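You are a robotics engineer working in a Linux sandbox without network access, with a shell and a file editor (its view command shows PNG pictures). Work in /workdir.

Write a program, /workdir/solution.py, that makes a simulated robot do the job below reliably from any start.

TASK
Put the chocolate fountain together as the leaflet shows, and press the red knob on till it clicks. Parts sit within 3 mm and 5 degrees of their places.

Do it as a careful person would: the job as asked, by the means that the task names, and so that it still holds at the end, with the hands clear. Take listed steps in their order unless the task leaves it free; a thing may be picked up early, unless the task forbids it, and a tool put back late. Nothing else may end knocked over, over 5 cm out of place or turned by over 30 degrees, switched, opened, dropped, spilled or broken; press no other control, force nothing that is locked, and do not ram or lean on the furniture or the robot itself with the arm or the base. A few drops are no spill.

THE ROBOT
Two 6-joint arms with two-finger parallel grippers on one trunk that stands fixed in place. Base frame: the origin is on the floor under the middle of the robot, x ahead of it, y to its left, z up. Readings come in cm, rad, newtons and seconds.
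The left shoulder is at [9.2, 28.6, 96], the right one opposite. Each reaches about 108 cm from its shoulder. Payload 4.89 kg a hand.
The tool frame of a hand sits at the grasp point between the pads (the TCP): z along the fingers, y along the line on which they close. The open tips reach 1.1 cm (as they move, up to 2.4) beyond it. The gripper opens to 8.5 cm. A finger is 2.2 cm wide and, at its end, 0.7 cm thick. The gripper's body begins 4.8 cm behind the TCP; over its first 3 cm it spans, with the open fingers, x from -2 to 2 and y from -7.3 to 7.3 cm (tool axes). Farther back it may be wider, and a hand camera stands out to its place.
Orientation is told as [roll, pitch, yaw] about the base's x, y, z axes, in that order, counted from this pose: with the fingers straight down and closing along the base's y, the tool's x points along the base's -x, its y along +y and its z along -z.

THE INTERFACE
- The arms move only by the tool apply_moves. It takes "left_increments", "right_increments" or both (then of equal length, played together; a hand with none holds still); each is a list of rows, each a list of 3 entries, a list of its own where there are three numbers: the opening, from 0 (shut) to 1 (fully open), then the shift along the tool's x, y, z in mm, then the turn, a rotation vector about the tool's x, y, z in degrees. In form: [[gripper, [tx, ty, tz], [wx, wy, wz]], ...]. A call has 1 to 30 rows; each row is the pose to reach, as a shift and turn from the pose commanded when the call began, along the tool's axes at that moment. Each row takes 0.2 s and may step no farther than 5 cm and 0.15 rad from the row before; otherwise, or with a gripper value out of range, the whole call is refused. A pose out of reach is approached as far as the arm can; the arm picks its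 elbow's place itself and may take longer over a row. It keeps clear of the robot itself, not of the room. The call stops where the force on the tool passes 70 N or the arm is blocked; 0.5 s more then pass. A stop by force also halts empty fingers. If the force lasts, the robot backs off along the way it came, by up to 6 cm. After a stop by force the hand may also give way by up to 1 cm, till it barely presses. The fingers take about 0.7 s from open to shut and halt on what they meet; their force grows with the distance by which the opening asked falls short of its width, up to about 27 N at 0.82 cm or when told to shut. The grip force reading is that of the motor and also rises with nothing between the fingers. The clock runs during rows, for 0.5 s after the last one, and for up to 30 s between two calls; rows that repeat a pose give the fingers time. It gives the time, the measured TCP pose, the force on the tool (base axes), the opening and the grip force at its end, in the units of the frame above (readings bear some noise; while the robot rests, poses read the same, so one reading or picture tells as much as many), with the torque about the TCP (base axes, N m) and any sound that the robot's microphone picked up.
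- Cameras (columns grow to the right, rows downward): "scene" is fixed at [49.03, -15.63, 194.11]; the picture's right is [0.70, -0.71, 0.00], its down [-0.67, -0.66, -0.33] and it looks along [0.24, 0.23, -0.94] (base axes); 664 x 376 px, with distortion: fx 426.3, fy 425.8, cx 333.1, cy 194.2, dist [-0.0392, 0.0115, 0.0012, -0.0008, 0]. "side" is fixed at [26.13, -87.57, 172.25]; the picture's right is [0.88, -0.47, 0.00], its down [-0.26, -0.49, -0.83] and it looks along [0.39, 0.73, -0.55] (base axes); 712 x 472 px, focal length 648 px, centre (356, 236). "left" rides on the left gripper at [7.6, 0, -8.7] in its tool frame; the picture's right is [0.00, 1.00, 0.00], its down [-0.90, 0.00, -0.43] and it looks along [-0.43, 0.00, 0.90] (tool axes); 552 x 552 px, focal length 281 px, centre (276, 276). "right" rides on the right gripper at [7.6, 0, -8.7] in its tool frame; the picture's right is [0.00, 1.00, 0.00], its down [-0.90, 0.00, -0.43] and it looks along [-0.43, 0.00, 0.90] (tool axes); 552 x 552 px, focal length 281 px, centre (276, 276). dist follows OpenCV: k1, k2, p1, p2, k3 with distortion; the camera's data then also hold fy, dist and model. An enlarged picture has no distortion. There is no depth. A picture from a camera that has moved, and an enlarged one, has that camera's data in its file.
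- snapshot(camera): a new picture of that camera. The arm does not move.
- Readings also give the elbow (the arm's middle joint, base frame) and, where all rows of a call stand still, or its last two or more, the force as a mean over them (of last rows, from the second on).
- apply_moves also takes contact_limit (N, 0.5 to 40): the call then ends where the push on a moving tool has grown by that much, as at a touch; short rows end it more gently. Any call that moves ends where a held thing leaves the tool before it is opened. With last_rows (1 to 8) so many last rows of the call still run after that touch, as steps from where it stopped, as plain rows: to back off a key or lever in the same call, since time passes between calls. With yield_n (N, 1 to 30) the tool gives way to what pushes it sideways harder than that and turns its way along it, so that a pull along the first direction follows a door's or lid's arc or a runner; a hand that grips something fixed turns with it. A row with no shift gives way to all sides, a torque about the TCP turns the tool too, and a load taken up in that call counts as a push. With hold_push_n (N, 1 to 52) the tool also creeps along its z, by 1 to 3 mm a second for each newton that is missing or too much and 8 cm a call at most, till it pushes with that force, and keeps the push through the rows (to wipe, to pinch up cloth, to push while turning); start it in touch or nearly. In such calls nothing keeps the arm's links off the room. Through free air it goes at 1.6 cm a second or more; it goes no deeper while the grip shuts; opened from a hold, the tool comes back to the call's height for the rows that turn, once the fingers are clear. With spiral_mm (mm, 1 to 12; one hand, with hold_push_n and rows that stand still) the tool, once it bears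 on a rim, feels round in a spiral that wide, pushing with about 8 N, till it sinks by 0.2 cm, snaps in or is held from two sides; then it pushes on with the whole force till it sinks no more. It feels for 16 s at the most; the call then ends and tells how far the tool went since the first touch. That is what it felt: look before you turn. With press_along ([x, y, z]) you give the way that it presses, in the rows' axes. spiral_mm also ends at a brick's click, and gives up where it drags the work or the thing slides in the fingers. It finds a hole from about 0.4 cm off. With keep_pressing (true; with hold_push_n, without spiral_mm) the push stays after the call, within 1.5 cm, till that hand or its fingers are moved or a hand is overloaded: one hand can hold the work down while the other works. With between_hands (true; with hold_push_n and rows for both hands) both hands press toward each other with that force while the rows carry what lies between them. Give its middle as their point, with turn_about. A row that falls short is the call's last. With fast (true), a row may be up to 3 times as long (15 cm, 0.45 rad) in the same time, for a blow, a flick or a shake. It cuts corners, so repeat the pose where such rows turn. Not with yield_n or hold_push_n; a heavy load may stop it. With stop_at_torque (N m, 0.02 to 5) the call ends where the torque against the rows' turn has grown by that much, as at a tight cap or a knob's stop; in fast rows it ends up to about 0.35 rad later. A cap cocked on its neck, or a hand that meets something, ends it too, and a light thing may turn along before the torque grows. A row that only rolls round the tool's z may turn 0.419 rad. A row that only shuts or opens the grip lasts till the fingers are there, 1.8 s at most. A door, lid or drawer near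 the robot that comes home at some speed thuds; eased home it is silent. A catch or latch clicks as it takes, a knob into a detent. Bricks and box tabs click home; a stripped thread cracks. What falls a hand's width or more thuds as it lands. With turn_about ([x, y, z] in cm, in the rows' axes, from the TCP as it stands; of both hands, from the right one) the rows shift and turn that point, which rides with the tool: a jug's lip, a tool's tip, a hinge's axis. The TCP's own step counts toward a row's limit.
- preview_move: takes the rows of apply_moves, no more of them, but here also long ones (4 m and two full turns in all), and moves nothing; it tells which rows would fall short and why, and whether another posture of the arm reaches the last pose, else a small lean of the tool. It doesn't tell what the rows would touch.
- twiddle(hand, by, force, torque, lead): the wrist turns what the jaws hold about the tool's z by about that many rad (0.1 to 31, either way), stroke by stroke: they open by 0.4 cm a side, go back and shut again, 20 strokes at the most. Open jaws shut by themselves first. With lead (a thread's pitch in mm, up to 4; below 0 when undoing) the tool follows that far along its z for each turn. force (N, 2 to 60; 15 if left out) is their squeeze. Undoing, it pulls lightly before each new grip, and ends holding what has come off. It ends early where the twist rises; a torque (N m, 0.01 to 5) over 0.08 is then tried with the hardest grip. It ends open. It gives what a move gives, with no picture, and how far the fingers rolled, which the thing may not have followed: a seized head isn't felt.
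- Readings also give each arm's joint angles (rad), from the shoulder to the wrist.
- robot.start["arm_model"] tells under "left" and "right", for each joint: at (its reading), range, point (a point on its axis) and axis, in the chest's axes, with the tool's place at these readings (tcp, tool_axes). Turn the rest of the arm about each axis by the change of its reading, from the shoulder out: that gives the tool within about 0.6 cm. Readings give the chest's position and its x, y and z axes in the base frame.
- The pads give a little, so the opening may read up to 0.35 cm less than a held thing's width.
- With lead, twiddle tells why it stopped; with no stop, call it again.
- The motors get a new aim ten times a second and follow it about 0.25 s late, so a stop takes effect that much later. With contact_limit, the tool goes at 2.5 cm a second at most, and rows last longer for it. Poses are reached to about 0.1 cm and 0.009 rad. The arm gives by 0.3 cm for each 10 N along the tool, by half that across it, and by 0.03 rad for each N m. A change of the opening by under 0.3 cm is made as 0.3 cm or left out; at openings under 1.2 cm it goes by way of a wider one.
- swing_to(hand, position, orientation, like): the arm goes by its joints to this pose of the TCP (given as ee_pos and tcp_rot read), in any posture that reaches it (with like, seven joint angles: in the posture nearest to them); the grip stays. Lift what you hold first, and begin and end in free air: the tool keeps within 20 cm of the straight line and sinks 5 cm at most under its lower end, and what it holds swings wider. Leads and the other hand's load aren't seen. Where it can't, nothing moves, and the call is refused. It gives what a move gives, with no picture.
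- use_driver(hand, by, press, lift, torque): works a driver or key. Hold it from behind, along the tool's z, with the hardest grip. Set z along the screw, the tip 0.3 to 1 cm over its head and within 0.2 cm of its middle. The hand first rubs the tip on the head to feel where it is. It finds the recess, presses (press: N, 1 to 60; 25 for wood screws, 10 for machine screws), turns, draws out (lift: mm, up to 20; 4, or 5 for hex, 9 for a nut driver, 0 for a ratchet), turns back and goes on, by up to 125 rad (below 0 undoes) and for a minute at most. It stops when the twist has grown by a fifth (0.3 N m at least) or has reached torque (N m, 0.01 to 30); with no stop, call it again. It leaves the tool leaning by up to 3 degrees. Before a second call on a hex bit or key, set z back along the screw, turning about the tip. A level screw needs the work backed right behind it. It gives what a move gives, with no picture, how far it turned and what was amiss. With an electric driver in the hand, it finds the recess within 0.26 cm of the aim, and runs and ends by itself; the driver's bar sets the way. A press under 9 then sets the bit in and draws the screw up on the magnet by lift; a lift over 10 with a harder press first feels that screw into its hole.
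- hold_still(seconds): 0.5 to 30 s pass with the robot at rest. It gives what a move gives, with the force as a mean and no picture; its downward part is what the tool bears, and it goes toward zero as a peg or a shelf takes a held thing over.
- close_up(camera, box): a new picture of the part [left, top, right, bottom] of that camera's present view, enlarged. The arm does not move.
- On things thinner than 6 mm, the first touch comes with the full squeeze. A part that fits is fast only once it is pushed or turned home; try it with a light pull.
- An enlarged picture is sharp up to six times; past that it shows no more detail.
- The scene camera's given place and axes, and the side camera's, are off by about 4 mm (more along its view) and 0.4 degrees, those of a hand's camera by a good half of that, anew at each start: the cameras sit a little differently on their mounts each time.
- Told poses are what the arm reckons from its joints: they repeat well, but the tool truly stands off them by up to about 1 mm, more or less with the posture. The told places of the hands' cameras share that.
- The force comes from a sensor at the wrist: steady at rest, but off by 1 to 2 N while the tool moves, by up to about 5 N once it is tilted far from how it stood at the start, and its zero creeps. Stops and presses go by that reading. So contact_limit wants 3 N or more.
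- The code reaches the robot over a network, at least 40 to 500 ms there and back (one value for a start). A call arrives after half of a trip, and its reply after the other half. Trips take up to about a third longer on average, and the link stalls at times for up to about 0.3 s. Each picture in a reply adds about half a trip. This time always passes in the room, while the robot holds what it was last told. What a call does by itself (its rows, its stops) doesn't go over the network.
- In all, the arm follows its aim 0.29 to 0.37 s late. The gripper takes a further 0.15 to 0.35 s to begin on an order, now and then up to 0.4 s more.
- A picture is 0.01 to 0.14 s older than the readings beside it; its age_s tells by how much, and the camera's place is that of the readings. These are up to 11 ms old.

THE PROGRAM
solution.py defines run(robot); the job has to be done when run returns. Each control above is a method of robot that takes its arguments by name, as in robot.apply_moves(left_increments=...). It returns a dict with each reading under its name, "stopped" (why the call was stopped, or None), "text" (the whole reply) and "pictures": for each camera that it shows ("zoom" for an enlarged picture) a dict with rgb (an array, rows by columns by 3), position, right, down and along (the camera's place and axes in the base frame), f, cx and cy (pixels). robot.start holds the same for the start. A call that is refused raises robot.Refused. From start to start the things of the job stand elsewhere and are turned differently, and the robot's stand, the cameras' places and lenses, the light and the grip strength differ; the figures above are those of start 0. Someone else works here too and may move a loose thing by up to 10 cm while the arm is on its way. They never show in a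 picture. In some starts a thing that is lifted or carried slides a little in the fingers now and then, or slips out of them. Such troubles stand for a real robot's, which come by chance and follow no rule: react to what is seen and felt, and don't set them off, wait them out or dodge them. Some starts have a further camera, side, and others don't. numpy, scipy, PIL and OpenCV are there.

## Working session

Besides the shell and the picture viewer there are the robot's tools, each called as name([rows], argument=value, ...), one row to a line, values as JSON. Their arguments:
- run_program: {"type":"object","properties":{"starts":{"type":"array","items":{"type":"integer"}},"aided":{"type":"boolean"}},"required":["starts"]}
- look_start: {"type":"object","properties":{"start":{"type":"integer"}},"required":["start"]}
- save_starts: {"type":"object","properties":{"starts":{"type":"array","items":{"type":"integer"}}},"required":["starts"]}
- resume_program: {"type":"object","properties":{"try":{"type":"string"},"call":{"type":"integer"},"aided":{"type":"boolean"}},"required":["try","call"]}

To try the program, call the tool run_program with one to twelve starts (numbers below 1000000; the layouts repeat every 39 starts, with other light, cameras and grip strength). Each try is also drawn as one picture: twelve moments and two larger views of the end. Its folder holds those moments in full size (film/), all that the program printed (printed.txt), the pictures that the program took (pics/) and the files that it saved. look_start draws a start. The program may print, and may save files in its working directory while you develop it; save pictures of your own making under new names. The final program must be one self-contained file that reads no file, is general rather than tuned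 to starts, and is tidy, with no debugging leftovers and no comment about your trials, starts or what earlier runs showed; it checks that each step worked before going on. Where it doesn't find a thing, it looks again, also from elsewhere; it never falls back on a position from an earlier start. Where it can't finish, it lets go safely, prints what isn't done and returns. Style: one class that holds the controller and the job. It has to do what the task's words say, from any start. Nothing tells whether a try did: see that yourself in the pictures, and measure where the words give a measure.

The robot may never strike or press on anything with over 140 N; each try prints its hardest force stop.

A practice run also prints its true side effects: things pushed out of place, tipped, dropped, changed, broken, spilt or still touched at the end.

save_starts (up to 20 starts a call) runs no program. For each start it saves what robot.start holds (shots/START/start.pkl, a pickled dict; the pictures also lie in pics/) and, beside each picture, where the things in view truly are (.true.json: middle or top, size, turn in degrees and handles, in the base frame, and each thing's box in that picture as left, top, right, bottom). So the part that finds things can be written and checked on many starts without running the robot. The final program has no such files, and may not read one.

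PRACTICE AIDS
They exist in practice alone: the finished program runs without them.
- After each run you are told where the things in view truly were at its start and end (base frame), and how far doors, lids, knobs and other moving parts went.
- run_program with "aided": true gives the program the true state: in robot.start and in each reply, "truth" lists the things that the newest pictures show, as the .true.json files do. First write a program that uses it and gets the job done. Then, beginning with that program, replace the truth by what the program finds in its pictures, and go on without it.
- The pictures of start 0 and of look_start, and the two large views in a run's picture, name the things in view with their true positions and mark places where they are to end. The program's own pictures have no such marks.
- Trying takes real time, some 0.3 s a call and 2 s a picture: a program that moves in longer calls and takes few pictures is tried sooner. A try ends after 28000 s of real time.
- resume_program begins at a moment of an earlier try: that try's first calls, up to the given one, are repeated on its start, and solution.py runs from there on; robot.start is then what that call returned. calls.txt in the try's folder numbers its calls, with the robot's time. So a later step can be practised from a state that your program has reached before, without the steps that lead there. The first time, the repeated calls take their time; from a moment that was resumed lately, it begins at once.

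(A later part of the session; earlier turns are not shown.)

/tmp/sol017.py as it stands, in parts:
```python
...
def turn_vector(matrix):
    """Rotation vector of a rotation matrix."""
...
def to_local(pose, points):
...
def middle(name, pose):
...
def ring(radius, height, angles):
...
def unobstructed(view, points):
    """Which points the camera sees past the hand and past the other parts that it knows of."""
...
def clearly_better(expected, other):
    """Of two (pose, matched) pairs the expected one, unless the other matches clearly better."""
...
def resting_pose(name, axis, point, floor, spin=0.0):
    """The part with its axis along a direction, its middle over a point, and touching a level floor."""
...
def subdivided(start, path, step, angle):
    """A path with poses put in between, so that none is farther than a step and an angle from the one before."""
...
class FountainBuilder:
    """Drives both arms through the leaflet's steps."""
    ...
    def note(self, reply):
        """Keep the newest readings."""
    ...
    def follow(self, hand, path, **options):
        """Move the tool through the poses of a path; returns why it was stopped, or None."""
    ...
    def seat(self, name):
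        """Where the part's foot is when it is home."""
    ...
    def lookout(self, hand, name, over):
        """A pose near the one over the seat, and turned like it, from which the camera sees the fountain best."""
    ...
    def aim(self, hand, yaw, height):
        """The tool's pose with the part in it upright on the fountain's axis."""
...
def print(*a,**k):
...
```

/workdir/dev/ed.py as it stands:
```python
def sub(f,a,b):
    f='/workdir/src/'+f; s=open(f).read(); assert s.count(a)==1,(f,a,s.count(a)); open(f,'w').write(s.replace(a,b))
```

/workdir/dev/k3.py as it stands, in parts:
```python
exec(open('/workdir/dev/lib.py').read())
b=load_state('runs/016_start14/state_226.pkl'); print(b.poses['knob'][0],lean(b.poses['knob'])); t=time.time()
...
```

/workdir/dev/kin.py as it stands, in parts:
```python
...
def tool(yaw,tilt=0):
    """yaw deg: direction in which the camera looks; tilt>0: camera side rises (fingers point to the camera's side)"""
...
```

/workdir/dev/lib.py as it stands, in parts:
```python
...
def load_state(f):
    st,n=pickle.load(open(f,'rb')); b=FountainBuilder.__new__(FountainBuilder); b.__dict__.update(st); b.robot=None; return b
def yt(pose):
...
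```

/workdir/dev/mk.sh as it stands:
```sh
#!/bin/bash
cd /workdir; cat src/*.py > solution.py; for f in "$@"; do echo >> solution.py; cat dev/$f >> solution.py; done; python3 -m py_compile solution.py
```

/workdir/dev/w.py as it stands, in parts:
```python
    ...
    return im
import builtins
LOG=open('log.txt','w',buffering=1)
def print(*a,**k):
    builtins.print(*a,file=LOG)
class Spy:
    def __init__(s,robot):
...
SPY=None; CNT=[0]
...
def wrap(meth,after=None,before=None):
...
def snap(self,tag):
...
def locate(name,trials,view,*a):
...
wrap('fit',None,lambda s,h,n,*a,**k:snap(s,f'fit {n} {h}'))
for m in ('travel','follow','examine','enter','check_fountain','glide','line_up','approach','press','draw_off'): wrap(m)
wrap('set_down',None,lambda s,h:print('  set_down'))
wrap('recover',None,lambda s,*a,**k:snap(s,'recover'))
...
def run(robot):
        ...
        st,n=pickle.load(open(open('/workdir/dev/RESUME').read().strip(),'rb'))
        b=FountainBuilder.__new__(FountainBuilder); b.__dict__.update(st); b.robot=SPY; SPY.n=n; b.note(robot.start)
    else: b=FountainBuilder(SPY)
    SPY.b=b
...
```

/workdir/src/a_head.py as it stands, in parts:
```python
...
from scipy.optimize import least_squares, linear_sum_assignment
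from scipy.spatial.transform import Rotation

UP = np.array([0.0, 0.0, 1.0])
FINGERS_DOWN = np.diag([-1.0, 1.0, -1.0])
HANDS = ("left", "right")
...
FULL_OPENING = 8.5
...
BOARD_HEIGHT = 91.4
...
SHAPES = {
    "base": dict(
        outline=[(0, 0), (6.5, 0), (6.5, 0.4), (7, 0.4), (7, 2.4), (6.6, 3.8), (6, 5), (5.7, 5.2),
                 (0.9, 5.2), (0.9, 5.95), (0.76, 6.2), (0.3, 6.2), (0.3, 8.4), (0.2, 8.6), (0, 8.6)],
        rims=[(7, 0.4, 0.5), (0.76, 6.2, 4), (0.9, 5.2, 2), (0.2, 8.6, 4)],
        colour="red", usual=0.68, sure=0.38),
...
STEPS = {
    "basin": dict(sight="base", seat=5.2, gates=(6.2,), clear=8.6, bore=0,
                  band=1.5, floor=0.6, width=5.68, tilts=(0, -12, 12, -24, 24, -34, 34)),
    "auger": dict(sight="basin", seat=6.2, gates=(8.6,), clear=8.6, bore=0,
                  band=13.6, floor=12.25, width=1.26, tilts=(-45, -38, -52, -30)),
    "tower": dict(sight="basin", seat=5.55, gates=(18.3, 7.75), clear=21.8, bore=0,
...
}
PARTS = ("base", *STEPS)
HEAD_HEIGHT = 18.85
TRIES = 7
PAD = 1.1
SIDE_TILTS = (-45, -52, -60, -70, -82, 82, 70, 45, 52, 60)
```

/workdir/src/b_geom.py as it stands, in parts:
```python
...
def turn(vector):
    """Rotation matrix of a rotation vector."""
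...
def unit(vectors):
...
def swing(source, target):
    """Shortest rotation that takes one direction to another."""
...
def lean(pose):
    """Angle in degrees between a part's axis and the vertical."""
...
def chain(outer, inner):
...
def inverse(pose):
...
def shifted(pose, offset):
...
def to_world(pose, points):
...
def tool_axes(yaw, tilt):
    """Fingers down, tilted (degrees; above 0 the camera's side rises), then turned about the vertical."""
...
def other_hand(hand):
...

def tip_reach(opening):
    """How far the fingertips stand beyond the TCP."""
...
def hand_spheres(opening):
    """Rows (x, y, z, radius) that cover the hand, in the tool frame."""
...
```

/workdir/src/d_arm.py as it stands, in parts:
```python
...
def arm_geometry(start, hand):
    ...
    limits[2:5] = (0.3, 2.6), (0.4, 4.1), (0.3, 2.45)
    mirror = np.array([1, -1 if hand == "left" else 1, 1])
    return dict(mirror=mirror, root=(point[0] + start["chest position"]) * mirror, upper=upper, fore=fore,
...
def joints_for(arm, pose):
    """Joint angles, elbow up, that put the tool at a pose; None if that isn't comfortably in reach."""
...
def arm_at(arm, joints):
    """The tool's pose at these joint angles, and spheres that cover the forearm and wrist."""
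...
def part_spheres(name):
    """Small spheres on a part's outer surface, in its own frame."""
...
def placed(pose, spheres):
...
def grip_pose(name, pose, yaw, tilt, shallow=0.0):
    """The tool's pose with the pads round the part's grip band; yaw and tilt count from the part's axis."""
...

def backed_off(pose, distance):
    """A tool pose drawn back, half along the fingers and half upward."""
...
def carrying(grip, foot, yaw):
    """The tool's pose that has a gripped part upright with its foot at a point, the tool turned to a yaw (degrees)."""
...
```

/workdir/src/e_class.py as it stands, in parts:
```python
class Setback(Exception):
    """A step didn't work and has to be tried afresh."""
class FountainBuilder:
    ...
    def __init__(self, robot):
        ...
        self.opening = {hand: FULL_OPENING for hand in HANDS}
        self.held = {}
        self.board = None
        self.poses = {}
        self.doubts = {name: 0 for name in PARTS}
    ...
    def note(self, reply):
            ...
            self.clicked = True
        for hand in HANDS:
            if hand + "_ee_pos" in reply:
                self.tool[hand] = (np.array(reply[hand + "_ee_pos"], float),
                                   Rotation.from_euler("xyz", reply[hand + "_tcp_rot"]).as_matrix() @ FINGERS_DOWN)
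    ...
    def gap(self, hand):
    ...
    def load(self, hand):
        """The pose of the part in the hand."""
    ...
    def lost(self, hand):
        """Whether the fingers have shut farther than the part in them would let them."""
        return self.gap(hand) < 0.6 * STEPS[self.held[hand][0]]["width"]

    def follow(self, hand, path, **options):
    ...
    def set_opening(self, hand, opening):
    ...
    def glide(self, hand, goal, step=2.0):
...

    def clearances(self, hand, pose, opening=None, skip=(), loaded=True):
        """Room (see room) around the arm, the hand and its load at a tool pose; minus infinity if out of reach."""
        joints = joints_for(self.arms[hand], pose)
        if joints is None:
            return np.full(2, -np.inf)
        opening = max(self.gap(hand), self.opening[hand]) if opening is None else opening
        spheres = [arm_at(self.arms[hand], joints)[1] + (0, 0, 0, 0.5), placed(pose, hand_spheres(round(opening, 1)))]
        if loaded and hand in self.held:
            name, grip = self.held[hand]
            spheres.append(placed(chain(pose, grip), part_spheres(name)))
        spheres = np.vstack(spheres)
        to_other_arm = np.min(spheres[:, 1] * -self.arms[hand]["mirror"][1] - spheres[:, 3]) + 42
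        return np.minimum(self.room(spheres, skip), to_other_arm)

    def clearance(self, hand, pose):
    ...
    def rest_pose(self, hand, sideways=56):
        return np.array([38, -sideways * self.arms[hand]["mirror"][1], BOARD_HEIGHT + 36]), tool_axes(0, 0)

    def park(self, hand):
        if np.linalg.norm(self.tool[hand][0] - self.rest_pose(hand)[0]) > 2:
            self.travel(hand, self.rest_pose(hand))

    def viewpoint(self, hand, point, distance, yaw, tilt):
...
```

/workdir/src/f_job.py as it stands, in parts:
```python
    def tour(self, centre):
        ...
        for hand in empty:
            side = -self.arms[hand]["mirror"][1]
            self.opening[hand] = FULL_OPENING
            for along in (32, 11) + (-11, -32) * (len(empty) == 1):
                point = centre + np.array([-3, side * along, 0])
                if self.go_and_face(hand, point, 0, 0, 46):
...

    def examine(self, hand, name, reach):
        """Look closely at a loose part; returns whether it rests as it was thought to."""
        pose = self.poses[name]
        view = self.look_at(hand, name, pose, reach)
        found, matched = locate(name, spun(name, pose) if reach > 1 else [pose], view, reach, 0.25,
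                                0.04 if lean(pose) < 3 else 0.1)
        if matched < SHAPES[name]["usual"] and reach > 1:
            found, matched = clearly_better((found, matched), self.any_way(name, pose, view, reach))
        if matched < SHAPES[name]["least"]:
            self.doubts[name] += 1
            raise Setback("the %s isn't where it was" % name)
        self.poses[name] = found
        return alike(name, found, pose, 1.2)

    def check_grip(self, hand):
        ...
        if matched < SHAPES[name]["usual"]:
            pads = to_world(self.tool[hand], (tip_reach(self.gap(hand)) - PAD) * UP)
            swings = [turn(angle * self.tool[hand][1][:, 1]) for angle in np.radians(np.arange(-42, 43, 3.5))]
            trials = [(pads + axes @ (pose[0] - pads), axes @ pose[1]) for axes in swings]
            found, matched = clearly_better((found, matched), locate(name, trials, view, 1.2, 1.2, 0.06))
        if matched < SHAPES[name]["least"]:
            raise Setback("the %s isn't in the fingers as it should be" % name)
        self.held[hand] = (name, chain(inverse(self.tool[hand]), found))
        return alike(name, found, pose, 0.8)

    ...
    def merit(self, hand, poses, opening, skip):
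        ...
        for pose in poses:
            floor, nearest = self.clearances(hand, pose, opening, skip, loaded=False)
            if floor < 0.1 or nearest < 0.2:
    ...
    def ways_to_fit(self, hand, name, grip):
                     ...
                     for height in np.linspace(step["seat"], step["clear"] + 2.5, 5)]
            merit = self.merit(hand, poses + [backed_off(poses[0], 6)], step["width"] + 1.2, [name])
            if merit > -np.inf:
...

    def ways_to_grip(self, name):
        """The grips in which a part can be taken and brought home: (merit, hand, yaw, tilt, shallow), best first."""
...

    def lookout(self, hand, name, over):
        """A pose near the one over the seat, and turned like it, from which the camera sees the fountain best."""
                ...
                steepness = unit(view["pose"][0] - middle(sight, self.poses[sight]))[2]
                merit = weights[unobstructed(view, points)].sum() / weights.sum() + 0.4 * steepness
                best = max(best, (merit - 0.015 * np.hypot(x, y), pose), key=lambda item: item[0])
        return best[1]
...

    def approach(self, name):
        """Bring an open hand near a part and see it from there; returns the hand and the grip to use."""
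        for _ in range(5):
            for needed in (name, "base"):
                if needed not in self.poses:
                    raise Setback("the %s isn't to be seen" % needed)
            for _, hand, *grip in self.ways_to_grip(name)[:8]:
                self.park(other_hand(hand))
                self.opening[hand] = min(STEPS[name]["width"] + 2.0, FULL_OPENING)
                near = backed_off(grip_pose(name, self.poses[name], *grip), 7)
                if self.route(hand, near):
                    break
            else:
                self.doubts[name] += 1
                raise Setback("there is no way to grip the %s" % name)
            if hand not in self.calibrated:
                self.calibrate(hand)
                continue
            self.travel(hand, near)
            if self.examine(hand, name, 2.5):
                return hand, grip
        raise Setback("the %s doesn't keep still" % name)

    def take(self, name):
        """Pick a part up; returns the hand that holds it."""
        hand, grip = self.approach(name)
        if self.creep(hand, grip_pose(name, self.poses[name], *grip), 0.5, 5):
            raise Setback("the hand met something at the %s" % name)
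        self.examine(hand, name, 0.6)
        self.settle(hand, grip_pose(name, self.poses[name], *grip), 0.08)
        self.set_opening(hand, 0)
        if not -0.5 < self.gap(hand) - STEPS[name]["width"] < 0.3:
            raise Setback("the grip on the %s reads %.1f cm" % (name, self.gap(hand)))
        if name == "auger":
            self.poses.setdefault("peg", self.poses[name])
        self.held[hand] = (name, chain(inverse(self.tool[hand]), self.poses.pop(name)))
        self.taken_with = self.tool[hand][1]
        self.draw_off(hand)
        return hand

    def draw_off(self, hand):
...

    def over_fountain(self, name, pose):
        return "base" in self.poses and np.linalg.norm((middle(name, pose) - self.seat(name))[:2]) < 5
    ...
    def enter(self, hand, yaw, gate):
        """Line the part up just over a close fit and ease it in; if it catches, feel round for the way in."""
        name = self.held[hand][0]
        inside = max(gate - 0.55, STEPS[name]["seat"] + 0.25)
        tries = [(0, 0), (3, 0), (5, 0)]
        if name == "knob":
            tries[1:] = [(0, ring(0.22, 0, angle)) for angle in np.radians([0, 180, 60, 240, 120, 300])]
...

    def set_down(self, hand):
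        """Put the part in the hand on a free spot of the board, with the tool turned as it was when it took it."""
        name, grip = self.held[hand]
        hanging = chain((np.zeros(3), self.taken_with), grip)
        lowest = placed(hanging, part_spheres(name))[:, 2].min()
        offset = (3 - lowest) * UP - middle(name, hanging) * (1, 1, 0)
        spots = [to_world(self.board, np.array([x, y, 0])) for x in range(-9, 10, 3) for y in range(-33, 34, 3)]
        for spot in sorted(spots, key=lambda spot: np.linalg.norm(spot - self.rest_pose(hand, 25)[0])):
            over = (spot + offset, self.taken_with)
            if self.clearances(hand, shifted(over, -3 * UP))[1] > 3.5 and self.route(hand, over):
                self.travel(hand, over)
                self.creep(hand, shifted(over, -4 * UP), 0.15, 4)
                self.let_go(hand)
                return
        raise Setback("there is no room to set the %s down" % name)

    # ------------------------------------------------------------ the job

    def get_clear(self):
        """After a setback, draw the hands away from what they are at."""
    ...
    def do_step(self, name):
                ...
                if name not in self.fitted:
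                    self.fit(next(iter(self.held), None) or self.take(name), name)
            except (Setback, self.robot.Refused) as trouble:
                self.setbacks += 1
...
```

View /tmp/m.png

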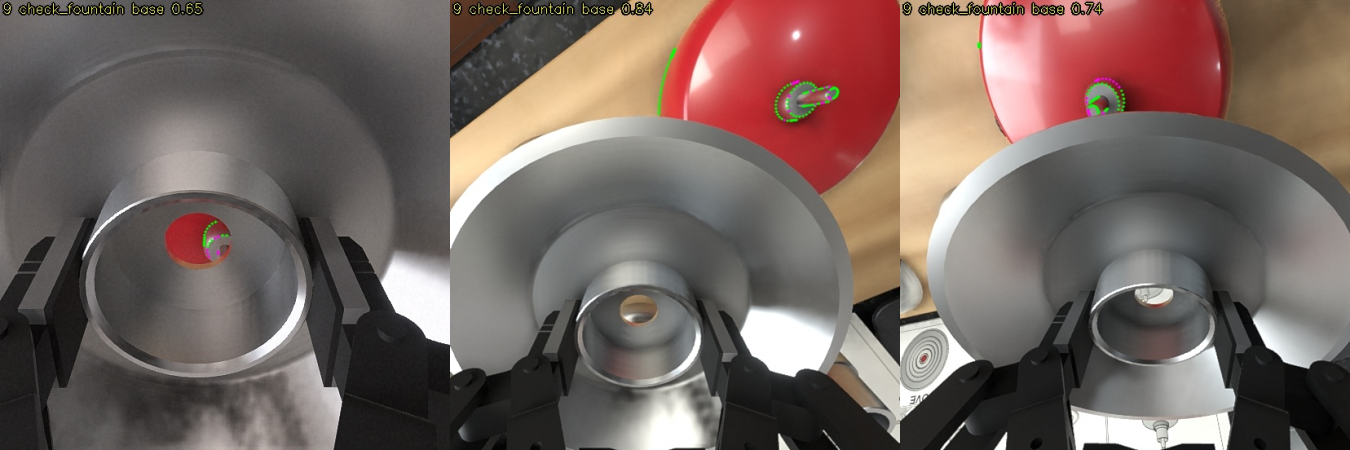

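```bash
cd /workdir; cp -r src /tmp/src018; python3 - <<'E'
exec(open('dev/ed.py').read())
# ---- data
sub('a_head.py','''PARTS = ("base", *STEPS)
''','''# Where a part that lies upside down is pinched: radius and height of the fingertips, and their slope in degrees.
PINCHES = {"large tier": (5.7, 0.6, 30), "medium tier": (4.5, 0.6, 30), "small tier": (3.4, 0.6, 30),
           "crown cup": (2.0, 0.75, 0)}
PINCH_WIDTH = 0.6
PARTS = ("base", *STEPS)
''')
sub('a_head.py','from scipy.spatial.transform','from scipy.spatial.distance import cdist\nfrom scipy.spatial.transform')
sub('d_arm.py','''def backed_off(''','''def pinch_pose(name, pose, yaw, side):
    """The tool's pose with the wall at the part's foot between the pads; side (1 or -1) is where its y points."""
    radius, height, slope = PINCHES[name]
    yaw, slope = np.radians([yaw, slope])
    y, z = side * ring(np.cos(slope), np.sin(slope), yaw), ring(-np.sin(slope), np.cos(slope), yaw)
    return chain(pose, (ring(radius, height, yaw) - tip_reach(0) * z, np.stack([np.cross(y, z), y, z], 1)))


def going_along(grasp, old, new):
    """A tool pose that follows a part from an old pose to a new one, but not its turn about its own axis."""
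    axes = swing(old[1][:, 2], new[1][:, 2])
    return new[0] + axes @ (grasp[0] - old[0]), axes @ grasp[1]


def backed_off(''')
# ---- class
sub('e_class.py','''        self.held = {}
''','''        self.held = {}
        self.grip_gap = {}
''')
sub('e_class.py','''        return self.gap(hand) < 0.6 * STEPS[self.held[hand][0]]["width"]
''','''        return self.gap(hand) < 0.6 * self.grip_gap[hand]

    def holder(self, name):
        return next((hand for hand in self.held if self.held[hand][0] == name), None)

    def place(self, name):
        """The pose of a part, in a hand or not."""
        if not self.holder(name) and name not in self.poses:
            raise Setback("the %s isn't to be seen" % name)
        return self.load(self.holder(name)) if self.holder(name) else self.poses[name]

    def hold(self, hand, name, pose):
        """Note that the hand holds a part, which is at this pose."""
        self.held[hand] = (name, chain(inverse(self.tool[hand]), pose))
''')
sub('e_class.py','''    def clearances(self, hand, pose, opening=None, skip=(), loaded=True):
        """Room (see room) around the arm, the hand and its load at a tool pose; minus infinity if out of reach."""
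        joints = joints_for(self.arms[hand], pose)
        if joints is None:
            return np.full(2, -np.inf)
        opening = max(self.gap(hand), self.opening[hand]) if opening is None else opening
        spheres = [arm_at(self.arms[hand], joints)[1] + (0, 0, 0, 0.5), placed(pose, hand_spheres(round(opening, 1)))]
        if loaded and hand in self.held:
            name, grip = self.held[hand]
            spheres.append(placed(chain(pose, grip), part_spheres(name)))
        spheres = np.vstack(spheres)
        to_other_arm = np.min(spheres[:, 1] * -self.arms[hand]["mirror"][1] - spheres[:, 3]) + 42
        return np.minimum(self.room(spheres, skip), to_other_arm)
''','''    def body(self, hand, pose, opening=None, skip=()):
        """Spheres that cover the arm, the hand and its load at a tool pose; None if that is out of reach."""
        joints = joints_for(self.arms[hand], pose)
        if joints is None:
            return None
        opening = max(self.gap(hand), self.opening[hand]) if opening is None else opening
        spheres = [arm_at(self.arms[hand], joints)[1] + (0, 0, 0, 0.5), placed(pose, hand_spheres(round(opening, 1)))]
        if hand in self.held and self.held[hand][0] not in skip:
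            name, grip = self.held[hand]
            spheres.append(placed(chain(pose, grip), part_spheres(name)))
        return np.vstack(spheres)

    def clearances(self, hand, pose, opening=None, skip=()):
        """Room (see room) around that body, also from the other arm; minus infinity if the pose is out of reach."""
        spheres, other = self.body(hand, pose, opening, skip), other_hand(hand)
        if spheres is None:
            return np.full(2, -np.inf)
        apart = np.min(spheres[:, 1] * side_of(hand) - spheres[:, 3]) + 42
        theirs = self.body(other, self.tool[other], skip=skip) if self.held and not self.parked(other) else None
        if theirs is not None:
            apart = min(apart, np.min(cdist(spheres[:, :3], theirs[:, :3]) - spheres[:, 3:] - theirs[:, 3]))
        return np.minimum(self.room(spheres, skip), apart)
''')
sub('e_class.py','''        return np.array([38, -sideways * self.arms[hand]["mirror"][1], BOARD_HEIGHT + 36]), tool_axes(0, 0)

    def park(self, hand):
        if np.linalg.norm(self.tool[hand][0] - self.rest_pose(hand)[0]) > 2:
            self.travel(hand, self.rest_pose(hand))
''','''        return np.array([38, sideways * side_of(hand), BOARD_HEIGHT + 36]), FINGERS_DOWN

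    def parked(self, hand):
        return np.linalg.norm(self.tool[hand][0] - self.rest_pose(hand)[0]) < 2

    def park(self, hand):
        """Take a hand out of the way; with a part in it, it stays over the worktop."""
        if hand in self.held:
            self.travel(hand, (to_world(self.board, np.array([-8, 44 * side_of(hand), 34])), FINGERS_DOWN))
        elif not self.parked(hand):
            self.travel(hand, self.rest_pose(hand))
''')
sub('b_geom.py','''def tip_reach(''','''def side_of(hand):
    """The sign of y on the hand's side."""
    return 1 if hand == "left" else -1


def tip_reach(''')
sub('d_arm.py','mirror = np.array([1, -1 if hand == "left" else 1, 1])','mirror = np.array([1, -side_of(hand), 1])')
sub('f_job.py','''            side = -self.arms[hand]["mirror"][1]
            self.opening[hand] = FULL_OPENING
''','''            self.opening[hand] = FULL_OPENING
''')
sub('f_job.py','np.array([-3, side * along, 0])','np.array([-3, side_of(hand) * along, 0])')
sub('f_job.py','''        side = -self.arms[hand]["mirror"][1]
        name = max((name for name in ("basin", "large tier", "medium tier", "base") if name in self.poses),
''','''        side = side_of(hand)
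        wide = [name for name in ("basin", "large tier", "medium tier", "base") if name in self.poses]
        name = max((name for name in wide if lean(self.poses[name]) < 45),
''')
sub('f_job.py','''        """Look closely at a loose part; returns whether it rests as it was thought to."""
        pose = self.poses[name]
        view = self.look_at(hand, name, pose, reach)
''','''        """Look closely at a part that is to be taken; returns whether it is as it was thought to be."""
        pose, giver = self.place(name), self.holder(name)
        view = self.look_at(hand, name, pose, reach)
''')
sub('f_job.py','''            found, matched = clearly_better((found, matched), self.any_way(name, pose, view, reach))
        if matched < SHAPES[name]["least"]:
            self.doubts[name] += 1
            raise Setback("the %s isn't where it was" % name)
        self.poses[name] = found
''','''            other = self.any_swing(giver, view) if giver else self.any_way(name, pose, view, reach)
            found, matched = clearly_better((found, matched), other)
        if matched < SHAPES[name]["least"]:
            self.doubts[name] += 1
            raise Setback("the %s isn't where it was" % name)
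        if giver:
            self.hold(giver, name, found)
        else:
            self.poses[name] = found
''')
sub('f_job.py','''    def examine(''','''    def any_swing(self, hand, view):
        """Fit the part in a hand, however it has swung between the pads."""
        name, (foot, axes) = self.held[hand][0], self.load(hand)
        pads = to_world(self.tool[hand], (tip_reach(self.gap(hand)) - PAD) * UP)
        angles = itertools.product((0, -12, 12, -24, 24)[:5 if self.pinched(hand) else 1], np.arange(-42, 43, 3.5), [0])
        swings = [turn(self.tool[hand][1] @ np.radians(angle)) for angle in angles]
        return locate(name, [(pads + one @ (foot - pads), one @ axes) for one in swings], view, 1.2, 1.2, 0.06)

    def examine(''')
sub('f_job.py','''            pads = to_world(self.tool[hand], (tip_reach(self.gap(hand)) - PAD) * UP)
            swings = [turn(angle * self.tool[hand][1][:, 1]) for angle in np.radians(np.arange(-42, 43, 3.5))]
            trials = [(pads + axes @ (pose[0] - pads), axes @ pose[1]) for axes in swings]
            found, matched = clearly_better((found, matched), locate(name, trials, view, 1.2, 1.2, 0.06))
''','''            found, matched = clearly_better((found, matched), self.any_swing(hand, view))
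''')
sub('f_job.py','''        self.held[hand] = (name, chain(inverse(self.tool[hand]), found))
        return alike''','''        self.hold(hand, name, found)
        return alike''')
sub('e_class.py','''    def holder(''','''    def pinched(self, hand):
        """Whether the hand holds its part by the wall at its foot."""
        return self.held[hand][0] in PINCHES and self.grip_gap[hand] < 2 * PINCH_WIDTH

    def holder(''')
sub('f_job.py','self.clearances(hand, pose, opening, skip, loaded=False)','self.clearances(hand, pose, opening, skip)')
s=open('src/f_job.py').read()
a=s.index('    def ways_to_grip'); b=s.index('    def lookout')
s=s[:a]+'''    def grips(self, hand, name):
        """Yields the grips that lead on: their merit, their width, and tool poses from the deepest to the shallowest."""
        step, pose = STEPS[name], self.place(name)
        if name in PINCHES and lean(pose) > 120 and not self.holder(name):
            for yaw, side in itertools.product(range(0, 360, 15), (1, -1)):
                yield 0, PINCH_WIDTH, [pinch_pose(name, pose, yaw, side)]
            return
        lying = lean(pose) > 45 and name not in PINCHES
        for rank, tilt in enumerate(SIDE_TILTS[::-1 if name == "knob" else 1] if lying else step["tilts"]):
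            fits = self.ways_to_fit(hand, name, chain(inverse(grip_pose(name, pose, 0, tilt)), pose))
            for yaw in range(-180, 180, 10 if lying else 15) if fits else ():
                grasps = [grip_pose(name, pose, yaw, tilt, shallow) for shallow in (0.0, 0.25, 0.5, 0.75)]
                yield fits[0][0] - 0.3 * rank - 4 * abs(grasps[0][1][2, 1]), step["width"], grasps[:1 + 3 * (lean(pose) > 3)]

    def ways_to_grip(self, name):
        """The grips in which a part can be taken as it is: (merit, hand, the tool's pose, width), the best first."""
        ways = []
        for hand in [hand for hand in HANDS if hand not in self.held]:
            for bonus, width, grasps in self.grips(hand, name):
                opening = min(width + 2.0, FULL_OPENING)
                for rank, grasp in enumerate(grasps):
                    poses = [grasp, backed_off(grasp, 3), backed_off(grasp, 7), shifted(grasp, 3.5 * UP)]
                    merit = min(self.merit(hand, poses, opening, [name]), self.merit(hand, poses[:1], width, [name]))
                    if merit > -np.inf and self.clearances(hand, grasp, opening)[1] > -0.1:
                        merit += bonus - 0.5 * rank + 0.5 * (hand in self.calibrated) + self.whim()
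                        ways.append((merit, hand, grasp, width))
                        break
        return sorted(ways, key=lambda way: -way[0])

    def ways_to_offer(self, hand):
        """Tool poses that turn the top of a pinched part to the other hand, over the board; the best first."""
        (name, grip), taker, ways = self.held[hand], other_hand(hand), []
        tilt = max(STEPS[name]["tilts"][:2])
        dip = np.radians(PINCHES[name][2] - tilt) / 2
        pinch = unit(inverse(grip)[0] * (1, 1, 0))
        for x, y, z, heading in itertools.product((-8, 2), range(-30, 31, 10), (14, 22, 30), np.radians([0, 30, 60, -30])):
            axis = ring(np.cos(dip), np.sin(dip), side_of(taker) * np.pi / 2 + heading * side_of(taker))
            axes = Rotation.align_vectors([axis, unit(UP - axis * axis[2])], [UP, pinch])[0].as_matrix()
            part = (to_world(self.board, np.array([x, y, z])), axes)
            offer = chain(part, inverse(grip))
            grasp = min((grip_pose(name, part, yaw, tilt) for yaw in range(0, 360, 15)), key=lambda pose: pose[1][2, 2])
            if self.clearance(hand, offer) > 3:
                merit = self.merit(hand, [offer], 2.5, [name]) + self.merit(taker, [grasp, backed_off(grasp, 7)], 8, [name])
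                ways.append((merit - 0.05 * z - 0.01 * np.linalg.norm(offer[0] - self.tool[hand][0]) + self.whim(), offer))
        return [offer for merit, offer in sorted(ways, key=lambda way: -way[0]) if merit > -np.inf]

'''+s[b:]
a=s.index('    def approach'); b=s.index('    def over_fountain')
s=s[:a]+'''    def approach(self, name):
        """Bring an open hand near a part and see it from there; returns the hand, its grip's pose and its width."""
        self.place("base")
        for _ in range(5):
            pose = self.place(name)
            for _, hand, grasp, width in self.ways_to_grip(name)[:8]:
                if not self.held:
                    self.park(other_hand(hand))
                self.opening[hand] = min(width + 2.0, FULL_OPENING)
                if self.route(hand, backed_off(grasp, 7)):
                    break
            else:
                self.doubts[name] += 1
                raise Setback("there is no way to grip the %s" % name)
            if hand not in self.calibrated:
                self.calibrate(hand)
                continue
            self.travel(hand, backed_off(grasp, 7))
            if self.examine(hand, name, 2.5):
                return hand, going_along(grasp, pose, self.place(name)), width
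        raise Setback("the %s doesn't keep still" % name)

    def close_on(self, name):
        """Shut a hand on a part; returns that hand."""
        hand, grasp, width = self.approach(name)
        pose = self.place(name)
        if self.creep(hand, grasp, 0.5, 5):
            raise Setback("the hand met something at the %s" % name)
        self.examine(hand, name, 0.6)
        self.settle(hand, going_along(grasp, pose, self.place(name)), 0.08)
        self.set_opening(hand, 0)
        if not -0.5 < self.gap(hand) - width < 0.3:
            raise Setback("the grip on the %s reads %.1f cm" % (name, self.gap(hand)))
        self.hold(hand, name, self.place(name))
        self.grip_gap[hand] = self.gap(hand)
        return hand

    def take(self, name):
        """Pick a part up; returns the hand that holds it."""
        hand = self.close_on(name)
        pose = self.poses.pop(name)
        if name == "auger" and lean(pose) < 10:
            self.poses.setdefault("peg", pose)
        self.taken_with = self.tool[hand][1]
        self.draw_off(hand)
        return hand

    def turn_over(self, giver):
        """Pass a pinched part to the other hand, which takes it by its top; returns that hand."""
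        name = self.held[giver][0]
        offer = next((pose for pose in self.ways_to_offer(giver)[:8] if self.route(giver, pose)), None)
        if offer is None:
            raise Setback("there is no room to turn the %s over" % name)
        self.travel(giver, offer)
        taker = self.close_on(name)
        del self.held[giver]
        self.taken_with = carrying(self.held[taker][1], np.zeros(3), 30 * side_of(giver))[1]
        self.set_opening(giver, 2.5)
        self.glide(giver, shifted(self.tool[giver], -7 * self.tool[giver][1][:, 2]), 1.5)
        self.park(giver)
        return taker

    def draw_off(self, hand):
        """Lift the part in the hand off the board, or right off the fountain if it is threaded on that."""
        name, pose = self.held[hand][0], self.load(hand)
        rise = max(self.board[0][2] + 3.5 - placed(pose, part_spheres(name))[:, 2].min(), 2)
        if self.over_fountain(name, pose):
            rise = self.on_axis(STEPS[name]["clear"] + 2.5)[2] - pose[0][2]
        if rise > 0.5 and self.creep(hand, shifted(self.tool[hand], rise * UP), 0.5, 15):
            raise Setback("the %s doesn't come free" % name)

'''+s[b:]
open('src/f_job.py','w').write(s)
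sub('f_job.py','''                    self.fit(next(iter(self.held), None) or self.take(name), name)
''','''                    hand = self.holder(name) or self.take(name)
                    self.fit(self.turn_over(hand) if self.pinched(hand) else hand, name)
''')
sub('f_job.py','''        for hand in HANDS:
            if hand not in self.held:
                if self.clearance''','''        for hand in sorted(HANDS, key=lambda hand: hand in self.held):
            if hand not in self.held:
                if self.clearance''')
sub('f_job.py','''            name = self.held[hand][0]
            self.poses[name], width = self.load(hand), STEPS[name]["width"]
            del self.held[hand]
''','''            self.poses[self.held[hand][0]], width = self.load(hand), self.grip_gap[hand] + 0.1
            del self.held[hand]
''')
sub('f_job.py','''                merit = weights[unobstructed(view, points)].sum() / weights.sum() + 0.4 * steepness
''','''                seen = np.all([unobstructed(view, points + ring(0.4, 0, angle)) for angle in (0, 2.1, 4.2)], 0)
                merit = weights[seen].sum() / weights.sum() + 0.4 * steepness
''')
E
sed -i 's/wrap(.ways_to_grip.*$/wrap("ways_to_grip",lambda s,o,*a,**k:print("  ways",len(o),[(round(float(w[0]),1),w[1],yt(w[2]),w[3]) for w in o[:2]]))/' dev/w.py
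python3 - <<'E'
s=open('/workdir/dev/w.py').read()
s=s.replace("import builtins\n","import builtins\ndef yt(pose):\n    yaw=np.arctan2(-pose[1][0,1],pose[1][1,1]); z=turn(-yaw*UP)@pose[1][:,2]\n    return round(np.degrees(yaw)),round(np.degrees(np.arctan2(-z[0],-z[2]))),round(np.degrees(np.arcsin(pose[1][2,1])))\n",1)
s=s.replace("'approach','press','draw_off')","'approach','press','draw_off','close_on')")
s=s.replace("wrap('set_down'","wrap('turn_over',None,lambda s,h:snap(s,'turn_over'))\nwrap('set_down'",1)
s=s.replace("b.__dict__.update(st); b.robot=SPY;","b.grip_gap={h:3 for h in HANDS}; b.__dict__.update(st); b.robot=SPY;")
open('/workdir/dev/w.py','w').write(s)
s=open('/workdir/dev/lib.py').read()
s=s.replace("b.__dict__.update(st); b.robot=None","b.grip_gap={h:3 for h in HANDS}; b.__dict__.update(st); b.robot=None")
open('/workdir/dev/lib.py','w').write(s)
E
ls runs/016_start0/state*| tr '\n' ' '; sed -n '/\[143\] Setback/,/\[162\]/p' runs/016_start0/log.txt | cut -c1-200
```

```text
runs/016_start0/state_006.pkl runs/016_start0/state_022.pkl runs/016_start0/state_036.pkl runs/016_start0/state_042.pkl runs/016_start0/state_057.pkl runs/016_start0/state_063.pkl runs/016_start0/state_083.pkl runs/016_start0/state_100.pkl runs/016_start0/state_116.pkl runs/016_start0/state_122.pkl runs/016_start0/state_136.pkl runs/016_start0/state_142.pkl runs/016_start0/state_143.pkl runs/016_start0/state_154.pkl runs/016_start0/state_162.pkl runs/016_start0/state_186.pkl runs/016_start0/state_211.pkl runs/016_start0/state_236.pkl runs/016_start0/state_261.pkl !! [143] Setback in follow: the small tier slipped out of the fingers 
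Setback with the small tier: the small tier slipped out of the fingers
== [143] t343 recover
  any_way(28) #43 small tier m0.70 s1.00 foot [59.96  0.95 94.42] lean 179.9 err [-0.14  0.15  0.02] ttilt 180
  any_way(28) #44 small tier m0.27 s0.84 foot [ 59.71 -19.2   90.5 ] lean 10.7 err [ -0.61 -20.17  -0.93] ttilt 180
  any_way(28) #45 small tier m0.26 s1.00 foot [55.87 44.69 92.02] lean 24.3 err [-4.85 43.94  0.49] ttilt 180
  any_way(28) #46 small tier m0.22 s1.00 foot [49.66 19.7  92.02] lean 29.5 err [-9.7  18.94  0.43] ttilt 180
  survey [72.31 12.9  91.4 ] bas [-0.3 -0.   0.1] cro [-0.2  0.2 -0. ] kno [ 0.  -0.1  0. ] sma [-0.1  0.2 -0.1] L180
== [154] t355 take small tier
  ways 0 []
!! [154] Setback in approach: there is no way to grip the small tier 
Setback with the small tier: there is no way to grip the small tier
== [154] t355 recover
  any_way(28) #47 small tier m0.69 s1.00 foot [59.99  1.   94.11] lean 179.8 err [-0.1   0.2  -0.29] ttilt 180
  any_way(28) #48 small tier m0.30 s0.91 foot [ 59.91 -21.6   91.42] lean 24.9 err [ -0.6  -21.92  -0.12] ttilt 180
  any_way(28) #49 small tier m0.24 s1.00 foot [49.66 19.72 91.94] lean 29.5 err [-9.7  18.96  0.35] ttilt 180
  any_way(28) #50 small tier m0.20 s1.00 foot [85.63 57.87 91.41] lean 28.8 err [25.55 57.79 -0.18] ttilt 180
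  survey [72.31 12.9  91.4 ] bas [-0.3 -0.   0.1] cro [-0.2  0.2 -0. ] kno [ 0.  -0.1  0. ] sma [-0.1  0.2 -0.3] L180
== [162] t398 take small tier
```

```bash
cd /workdir; python3 - <<'E'
exec(open('dev/ed.py').read())
sub('e_class.py','''        theirs = self.body(other, self.tool[other], skip=skip) if self.held and not self.parked(other) else None
''','''        near = self.held and other not in skip and not self.parked(other)
        theirs = self.body(other, self.tool[other], skip=skip) if near else None
''')
sub('f_job.py','step["width"] + 1.2, [name])','step["width"] + 1.2, [name, other_hand(hand)])')
sub('f_job.py','''        self.taken_with = carrying(self.held[taker][1], np.zeros(3), 30 * side_of(giver))[1]
''','')
s=open('src/f_job.py').read()
a=s.index('    def set_down'); b=s.index('    # ------------------------------------------------------------ the job')
s=s[:a]+'''    def set_down(self, hand):
        """Put the part in the hand on a free spot of the board: upright, or else tilted as it was taken."""
        name, grip = self.held[hand]
        spots = [to_world(self.board, np.array([x, y, 0])) for x in range(-9, 10, 3) for y in range(-33, 34, 3)]
        spots.sort(key=lambda spot: np.linalg.norm(spot - self.rest_pose(hand, 25)[0]))
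        for axes, spot, yaw in itertools.product((carrying(grip, UP, 0)[1], self.taken_with), spots, range(0, 360, 45)):
            axes = turn(np.radians(yaw) * UP) @ axes
            hanging = chain((np.zeros(3), axes), grip)
            lowest = placed(hanging, part_spheres(name))[:, 2].min()
            down = (spot - lowest * UP - middle(name, hanging) * (1, 1, 0), axes)
            if (self.clearances(hand, down)[1] > 3.5 and self.merit(hand, [down, backed_off(down, 6)], None, [name]) > 0
                    and self.route(hand, shifted(down, 3 * UP))):
                self.travel(hand, shifted(down, 3 * UP))
                self.creep(hand, shifted(down, -UP), 0.15, 4)
                self.let_go(hand)
                return
        raise Setback("there is no room to set the %s down" % name)

'''+s[b:]
open('src/f_job.py','w').write(s)
E
cat > dev/k4.py <<'E'
exec(open('/workdir/dev/lib.py').read())
def y3(p): return (*yt(p),round(np.degrees(np.arcsin(p[1][2,1]))))
for name in ('small tier','large tier','crown cup'):
    b=load_state('runs/016_start0/state_154.pkl'); p=b.poses.pop('small tier'); b.fitted=[n for n in b.fitted if n!=name]
    b.poses[name]=resting_pose(name,-UP,p[0]+(0,-6,0),91.4); t=time.time()
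    W=b.ways_to_grip(name); print(name,'%.1f s'%(time.time()-t),len(W),[(round(float(w[0]),1),w[1],y3(w[2])) for w in W[:4]])
    for w in (W[0],W[5]):
        _,h,g,wd=w; keep=dict(b.tool),dict(b.poses); b.tool[h]=g; b.hold(h,name,b.poses.pop(name)); b.grip_gap[h]=.4; b.reading[h+'_finger_gap']=.4; b.opening[h]=0; b.tool[h]=shifted(g,3.5*UP)
        t=time.time(); O=b.ways_to_offer(h); print('  offers %.1f s'%(time.time()-t),len(O),[(o[0].round(),y3(o),bool(b.route(h,o))) for o in O[:2]])
        b.tool[h]=O[0]; t=time.time(); T=b.ways_to_grip(name); print('  take %.1f s'%(time.time()-t),len(T),lean(b.place(name)).round(),[(round(float(w[0]),1),w[1],y3(w[2])) for w in T[:3]])
        k=T[0][1]; b.opening[k]=T[0][3]+2; print('  route',len(b.route(k,backed_off(T[0][2],7)) or []),b.clearances(k,T[0][2],None,[name]))
        b.tool,b.poses=keep; b.held={}
E
python3 dev/k4.py
```

```text
small tier 0.6 s 65 [(5.8, 'left', (15, 0, -30)), (5.8, 'right', (120, 0, -30)), (5.8, 'right', (-120, 0, -30)), (5.7, 'right', (-60, 0, 30))]
  offers 1.8 s 28 [(array([ 64.,  -7., 110.]), (-150, 0, 47), True), (array([ 64., -17., 110.]), (-150, 0, 47), True)]
  take 0.8 s 23 103.0 [(8.3, 'right', (120, -53, 0)), (7.8, 'right', (120, -61, 0)), (7.8, 'right', (120, -47, 0))]
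  route 22 [3.865 3.865]
  offers 1.5 s 35 [(array([ 64.,  -7., 110.]), (-150, 0, 47), True), (array([ 64., -17., 110.]), (-180, 0, 47), True)]
  take 1.0 s 23 103.0 [(8.2, 'right', (120, -53, 0)), (7.5, 'right', (120, -47, 0)), (7.2, 'right', (120, -41, 0))]
  route 22 [3.865 3.865]
large tier 0.6 s 54 [(5.8, 'right', (30, 0, 30)), (5.7, 'left', (15, 0, -30)), (5.7, 'left', (60, 0, -30)), (5.7, 'left', (-105, 0, 30))]
  offers 1.5 s 22 [(array([ 64.,  -7., 112.]), (-150, 0, -45), True), (array([ 64.,  -7., 112.]), (150, 0, -45), True)]
  take 0.2 s 0 105.0 []Traceback (most recent call last):
  File "/workdir/dev/k4.py", line 11, in <module>
    k=T[0][1]; b.opening[k]=T[0][3]+2; print('  route',len(b.route(k,backed_off(T[0][2],7)) or []),b.clearances(k,T[0][2],None,[name]))
      ~^^^
IndexError: list index out of range
```

```bash
cd /workdir; python3 - <<'E'
exec(open('dev/ed.py').read())
s=open('src/f_job.py').read()
a=s.index('    def grips'); b=s.index('    def ways_to_grip')
s=s[:a]+'''    def prospect(self, hand, name, tilt):
        """How well the hand could bring a part home in a grip at this tilt; poor if it would have to set it down."""
        fits = self.ways_to_fit(hand, name, inverse(grip_pose(name, (np.zeros(3), np.eye(3)), 0, tilt)))
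        return fits[0][0] if fits else -10

    def grips(self, hand, name):
        """Yields possible grips: their merit, their width, and tool poses from the deepest to the shallowest."""
        step, pose = STEPS[name], self.place(name)
        if name in PINCHES and lean(pose) > 120 and not self.holder(name):
            merit = self.prospect(other_hand(hand), name, step["tilts"][0])
            for yaw, side in itertools.product(range(0, 360, 15), (1, -1)):
                yield merit, PINCH_WIDTH, [pinch_pose(name, pose, yaw, side)]
            return
        lying = lean(pose) > 45 and name not in PINCHES
        for rank, tilt in enumerate(SIDE_TILTS[::-1 if name == "knob" else 1] if lying else step["tilts"]):
            merit = self.prospect(hand, name, tilt) - 0.3 * rank
            for yaw in range(-180, 180, 10 if lying else 15):
                grasps = [grip_pose(name, pose, yaw, tilt, 0.25 * k) for k in range(4 if lean(pose) > 3 else 1)]
                yield merit - 4 * abs(grasps[0][1][2, 1]), step["width"], grasps

'''+s[b:]
open('src/f_job.py','w').write(s)
sub('f_job.py','self.rest_pose(hand, 25)[0]','self.rest_pose(hand, 10)[0]')
E
sed -i "s/b.fitted=\[n for n in b.fitted if n!=name\]/b.fitted=[n for n in b.fitted if n!=name]; name=='large tier' and b.poses.pop('medium tier')/" dev/k4.py; python3 dev/k4.py
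```

```text
small tier 0.9 s 65 [(9.1, 'right', (15, 0, 30)), (9.1, 'right', (-15, 0, 30)), (9.1, 'right', (-135, 0, -30)), (8.9, 'right', (135, 0, -30))]
  offers 1.7 s 23 [(array([ 64.,  -7., 110.]), (150, 0, -47), True), (array([ 64.,  32., 110.]), (-180, 0, -47), True)]
  take 1.4 s 10 103.0 [(7.9, 'left', (-120, -53, 0)), (7.2, 'left', (-120, -47, 0)), (6.9, 'left', (-120, -41, 0))]
  route 23 [3.865 1.755]
  offers 1.9 s 36 [(array([ 64.,  -7., 110.]), (-30, 0, 47), True), (array([ 64., -17., 110.]), (-30, 0, 47), True)]
  take 1.4 s 10 103.0 [(8.1, 'left', (-120, -47, 0)), (7.6, 'left', (-120, -53, 0)), (6.1, 'left', (-120, -41, 0))]
  route 24 [3.812 2.675]
large tier 0.9 s 57 [(9.0, 'left', (45, 0, -30)), (8.9, 'left', (60, 0, -30)), (8.8, 'left', (15, 0, -30)), (8.8, 'left', (75, 0, -30))]
  offers 1.9 s 33 [(array([ 74., -17., 112.]), (-180, 0, 45), True), (array([ 64.,  -7., 112.]), (-150, 0, 45), True)]
  take 0.7 s 20 105.0 [(8.2, 'right', (90, -45, 0)), (8.0, 'right', (90, -39, 0)), (7.5, 'right', (90, -50, 0))]
  route 17 [3.836 3.836]
  offers 1.7 s 22 [(array([ 64.,  -7., 112.]), (150, 0, -45), True), (array([ 64.,  -7., 112.]), (-150, 0, -45), True)]
  take 1.0 s 9 105.0 [(8.2, 'left', (-120, -45, 0)), (7.6, 'left', (-120, -50, 0)), (7.3, 'left', (-120, -39, 0))]
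  route 24 [3.836 3.836]
crown cup 0.9 s 90 [(9.9, 'right', (105, 0, 0)), (9.8, 'right', (-45, 0, 0)), (9.8, 'right', (60, 0, 0)), (9.8, 'right', (135, 0, 0))]
  offers 1.7 s 19 [(array([ 64.,  32., 108.]), (-30, 0, 65), True), (array([ 64.,  32., 116.]), (0, 0, 65), True)]
  take 1.5 s 7 115.0 [(7.1, 'left', (-120, -65, 0)), (6.4, 'left', (-120, -57, 0)), (5.0, 'left', (-106, -78, 27))]
  route 22 [2.864 2.864]
  offers 1.5 s 17 [(array([ 64.,  32., 116.]), (180, 0, -65), True), (array([ 64.,  32., 108.]), (150, 0, -65), True)]
  take 1.2 s 11 115.0 [(8.0, 'left', (-90, -65, 0)), (7.9, 'left', (-90, -73, 0)), (7.0, 'left', (-90, -57, 0))]
  route 19 [2.864 2.864]
```

```bash
cd /workdir; cat > dev/x3.py <<'E'
# recovery experiment: parts are toppled, flipped or dropped on purpose
PLAN=dict(eval(open('/workdir/dev/PLAN').read()).get(int(os.getcwd().split('start')[-1].split('_')[0]) if 'start' in os.getcwd() else -1,{}))
TRIES=5
_line_up=FountainBuilder.line_up
def line_up(self,hand,name):
    mode=PLAN.pop(name,None)
    if mode is None: return _line_up(self,hand,name)
    print('XX',name,mode); grip=self.held[hand][1]; w=min(STEPS[name]['width']+2,8.5)
    if isinstance(mode,str):
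        tilt={'auger':15,'tower':15,'knob':60}.get(name,-72); here=self.tool[hand][0]; ok=False
        spots=sorted((to_world(self.board,np.array([x,y,0])) for x in range(-6,7,3) for y in range(-30,31,3)),key=lambda s:np.linalg.norm(s-here))
        for room in (7,5,3,1.5):
            for s,yaw in itertools.product(spots,np.random.default_rng(int(here[0]*10)).permutation(range(0,360,30))):
                ax=tool_axes(yaw,tilt); P=chain((np.zeros(3),ax),grip); low=min(placed(P,part_spheres(name))[:,2].min(),min(z-r for x,y,z,r in placed((np.zeros(3),ax),hand_spheres(round(w,1)))))
                g=(s-middle(name,P)*(1,1,0)+(0.8-low)*UP,ax)
                if self.room(np.array([[*s[:2],s[2]+2,SHAPES[name]['span']]]))[1]>room-2 and self.clearances(hand,g)[1]>min(room,3) and self.clearance(hand,g)>.3 and self.clearance(hand,backed_off(g,6))>.3 and self.route(hand,shifted(g,3*UP)): ok=True; break
            if ok: break
        if not ok: print('XX no place'); return _line_up(self,hand,name)
        self.travel(hand,shifted(g,3*UP)); self.glide(hand,g); keep=self.held.pop(hand); self.set_opening(hand,w); self.glide(hand,backed_off(g,6))
    else:
        h=STEPS[name]['clear']+2.5; yaw=self.ways_to_fit(hand,name,grip)[0][1]
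        path=subdivided(self.tool[hand],self.route(hand,self.lookout(hand,name,self.aim(hand,yaw,h)))+[self.aim(hand,yaw,h)],4.6,.14)
        d=np.array([np.linalg.norm((chain(p,grip)[0]-self.seat(name))[:2]) for p in path]); k=int(np.argmax(d<mode)) if (d<mode).any() else len(d)-1
        print('XX let go at',d[k].round(1),chain(path[k],grip)[0],'axis',self.seat(name))
        if k>5: self.follow(hand,path[:k-4]); path=path[k-4:]; k=4
        here=self.tool[hand]; path=subdivided(here,path[:k+2],4.7,.145); keep=self.held.pop(hand)
        self.note(self.robot.apply_moves(**{hand+'_increments':[[w/8.5*(i>=len(path)-3),(10*to_local(here,p)).tolist(),np.degrees(turn_vector(here[1].T@a)).tolist()] for i,(p,a) in enumerate(path)]}))
    self.held[hand]=keep; self.set_opening(hand,0); raise Setback('dropped')
FountainBuilder.line_up=line_up
E
cat > dev/PLAN <<'E'
{1:{'tower':'topple','crown cup':'flip'},
 2:{'auger':'topple','knob':'topple'},
 4:{'large tier':'flip','small tier':'flip'},
 5:{'medium tier':9,'crown cup':7,'knob':6},
 11:{'tower':14,'small tier':6},
 16:{'auger':12,'large tier':7}}
E
dev/mk.sh w.py x3.py
```

```text
(no output)
```

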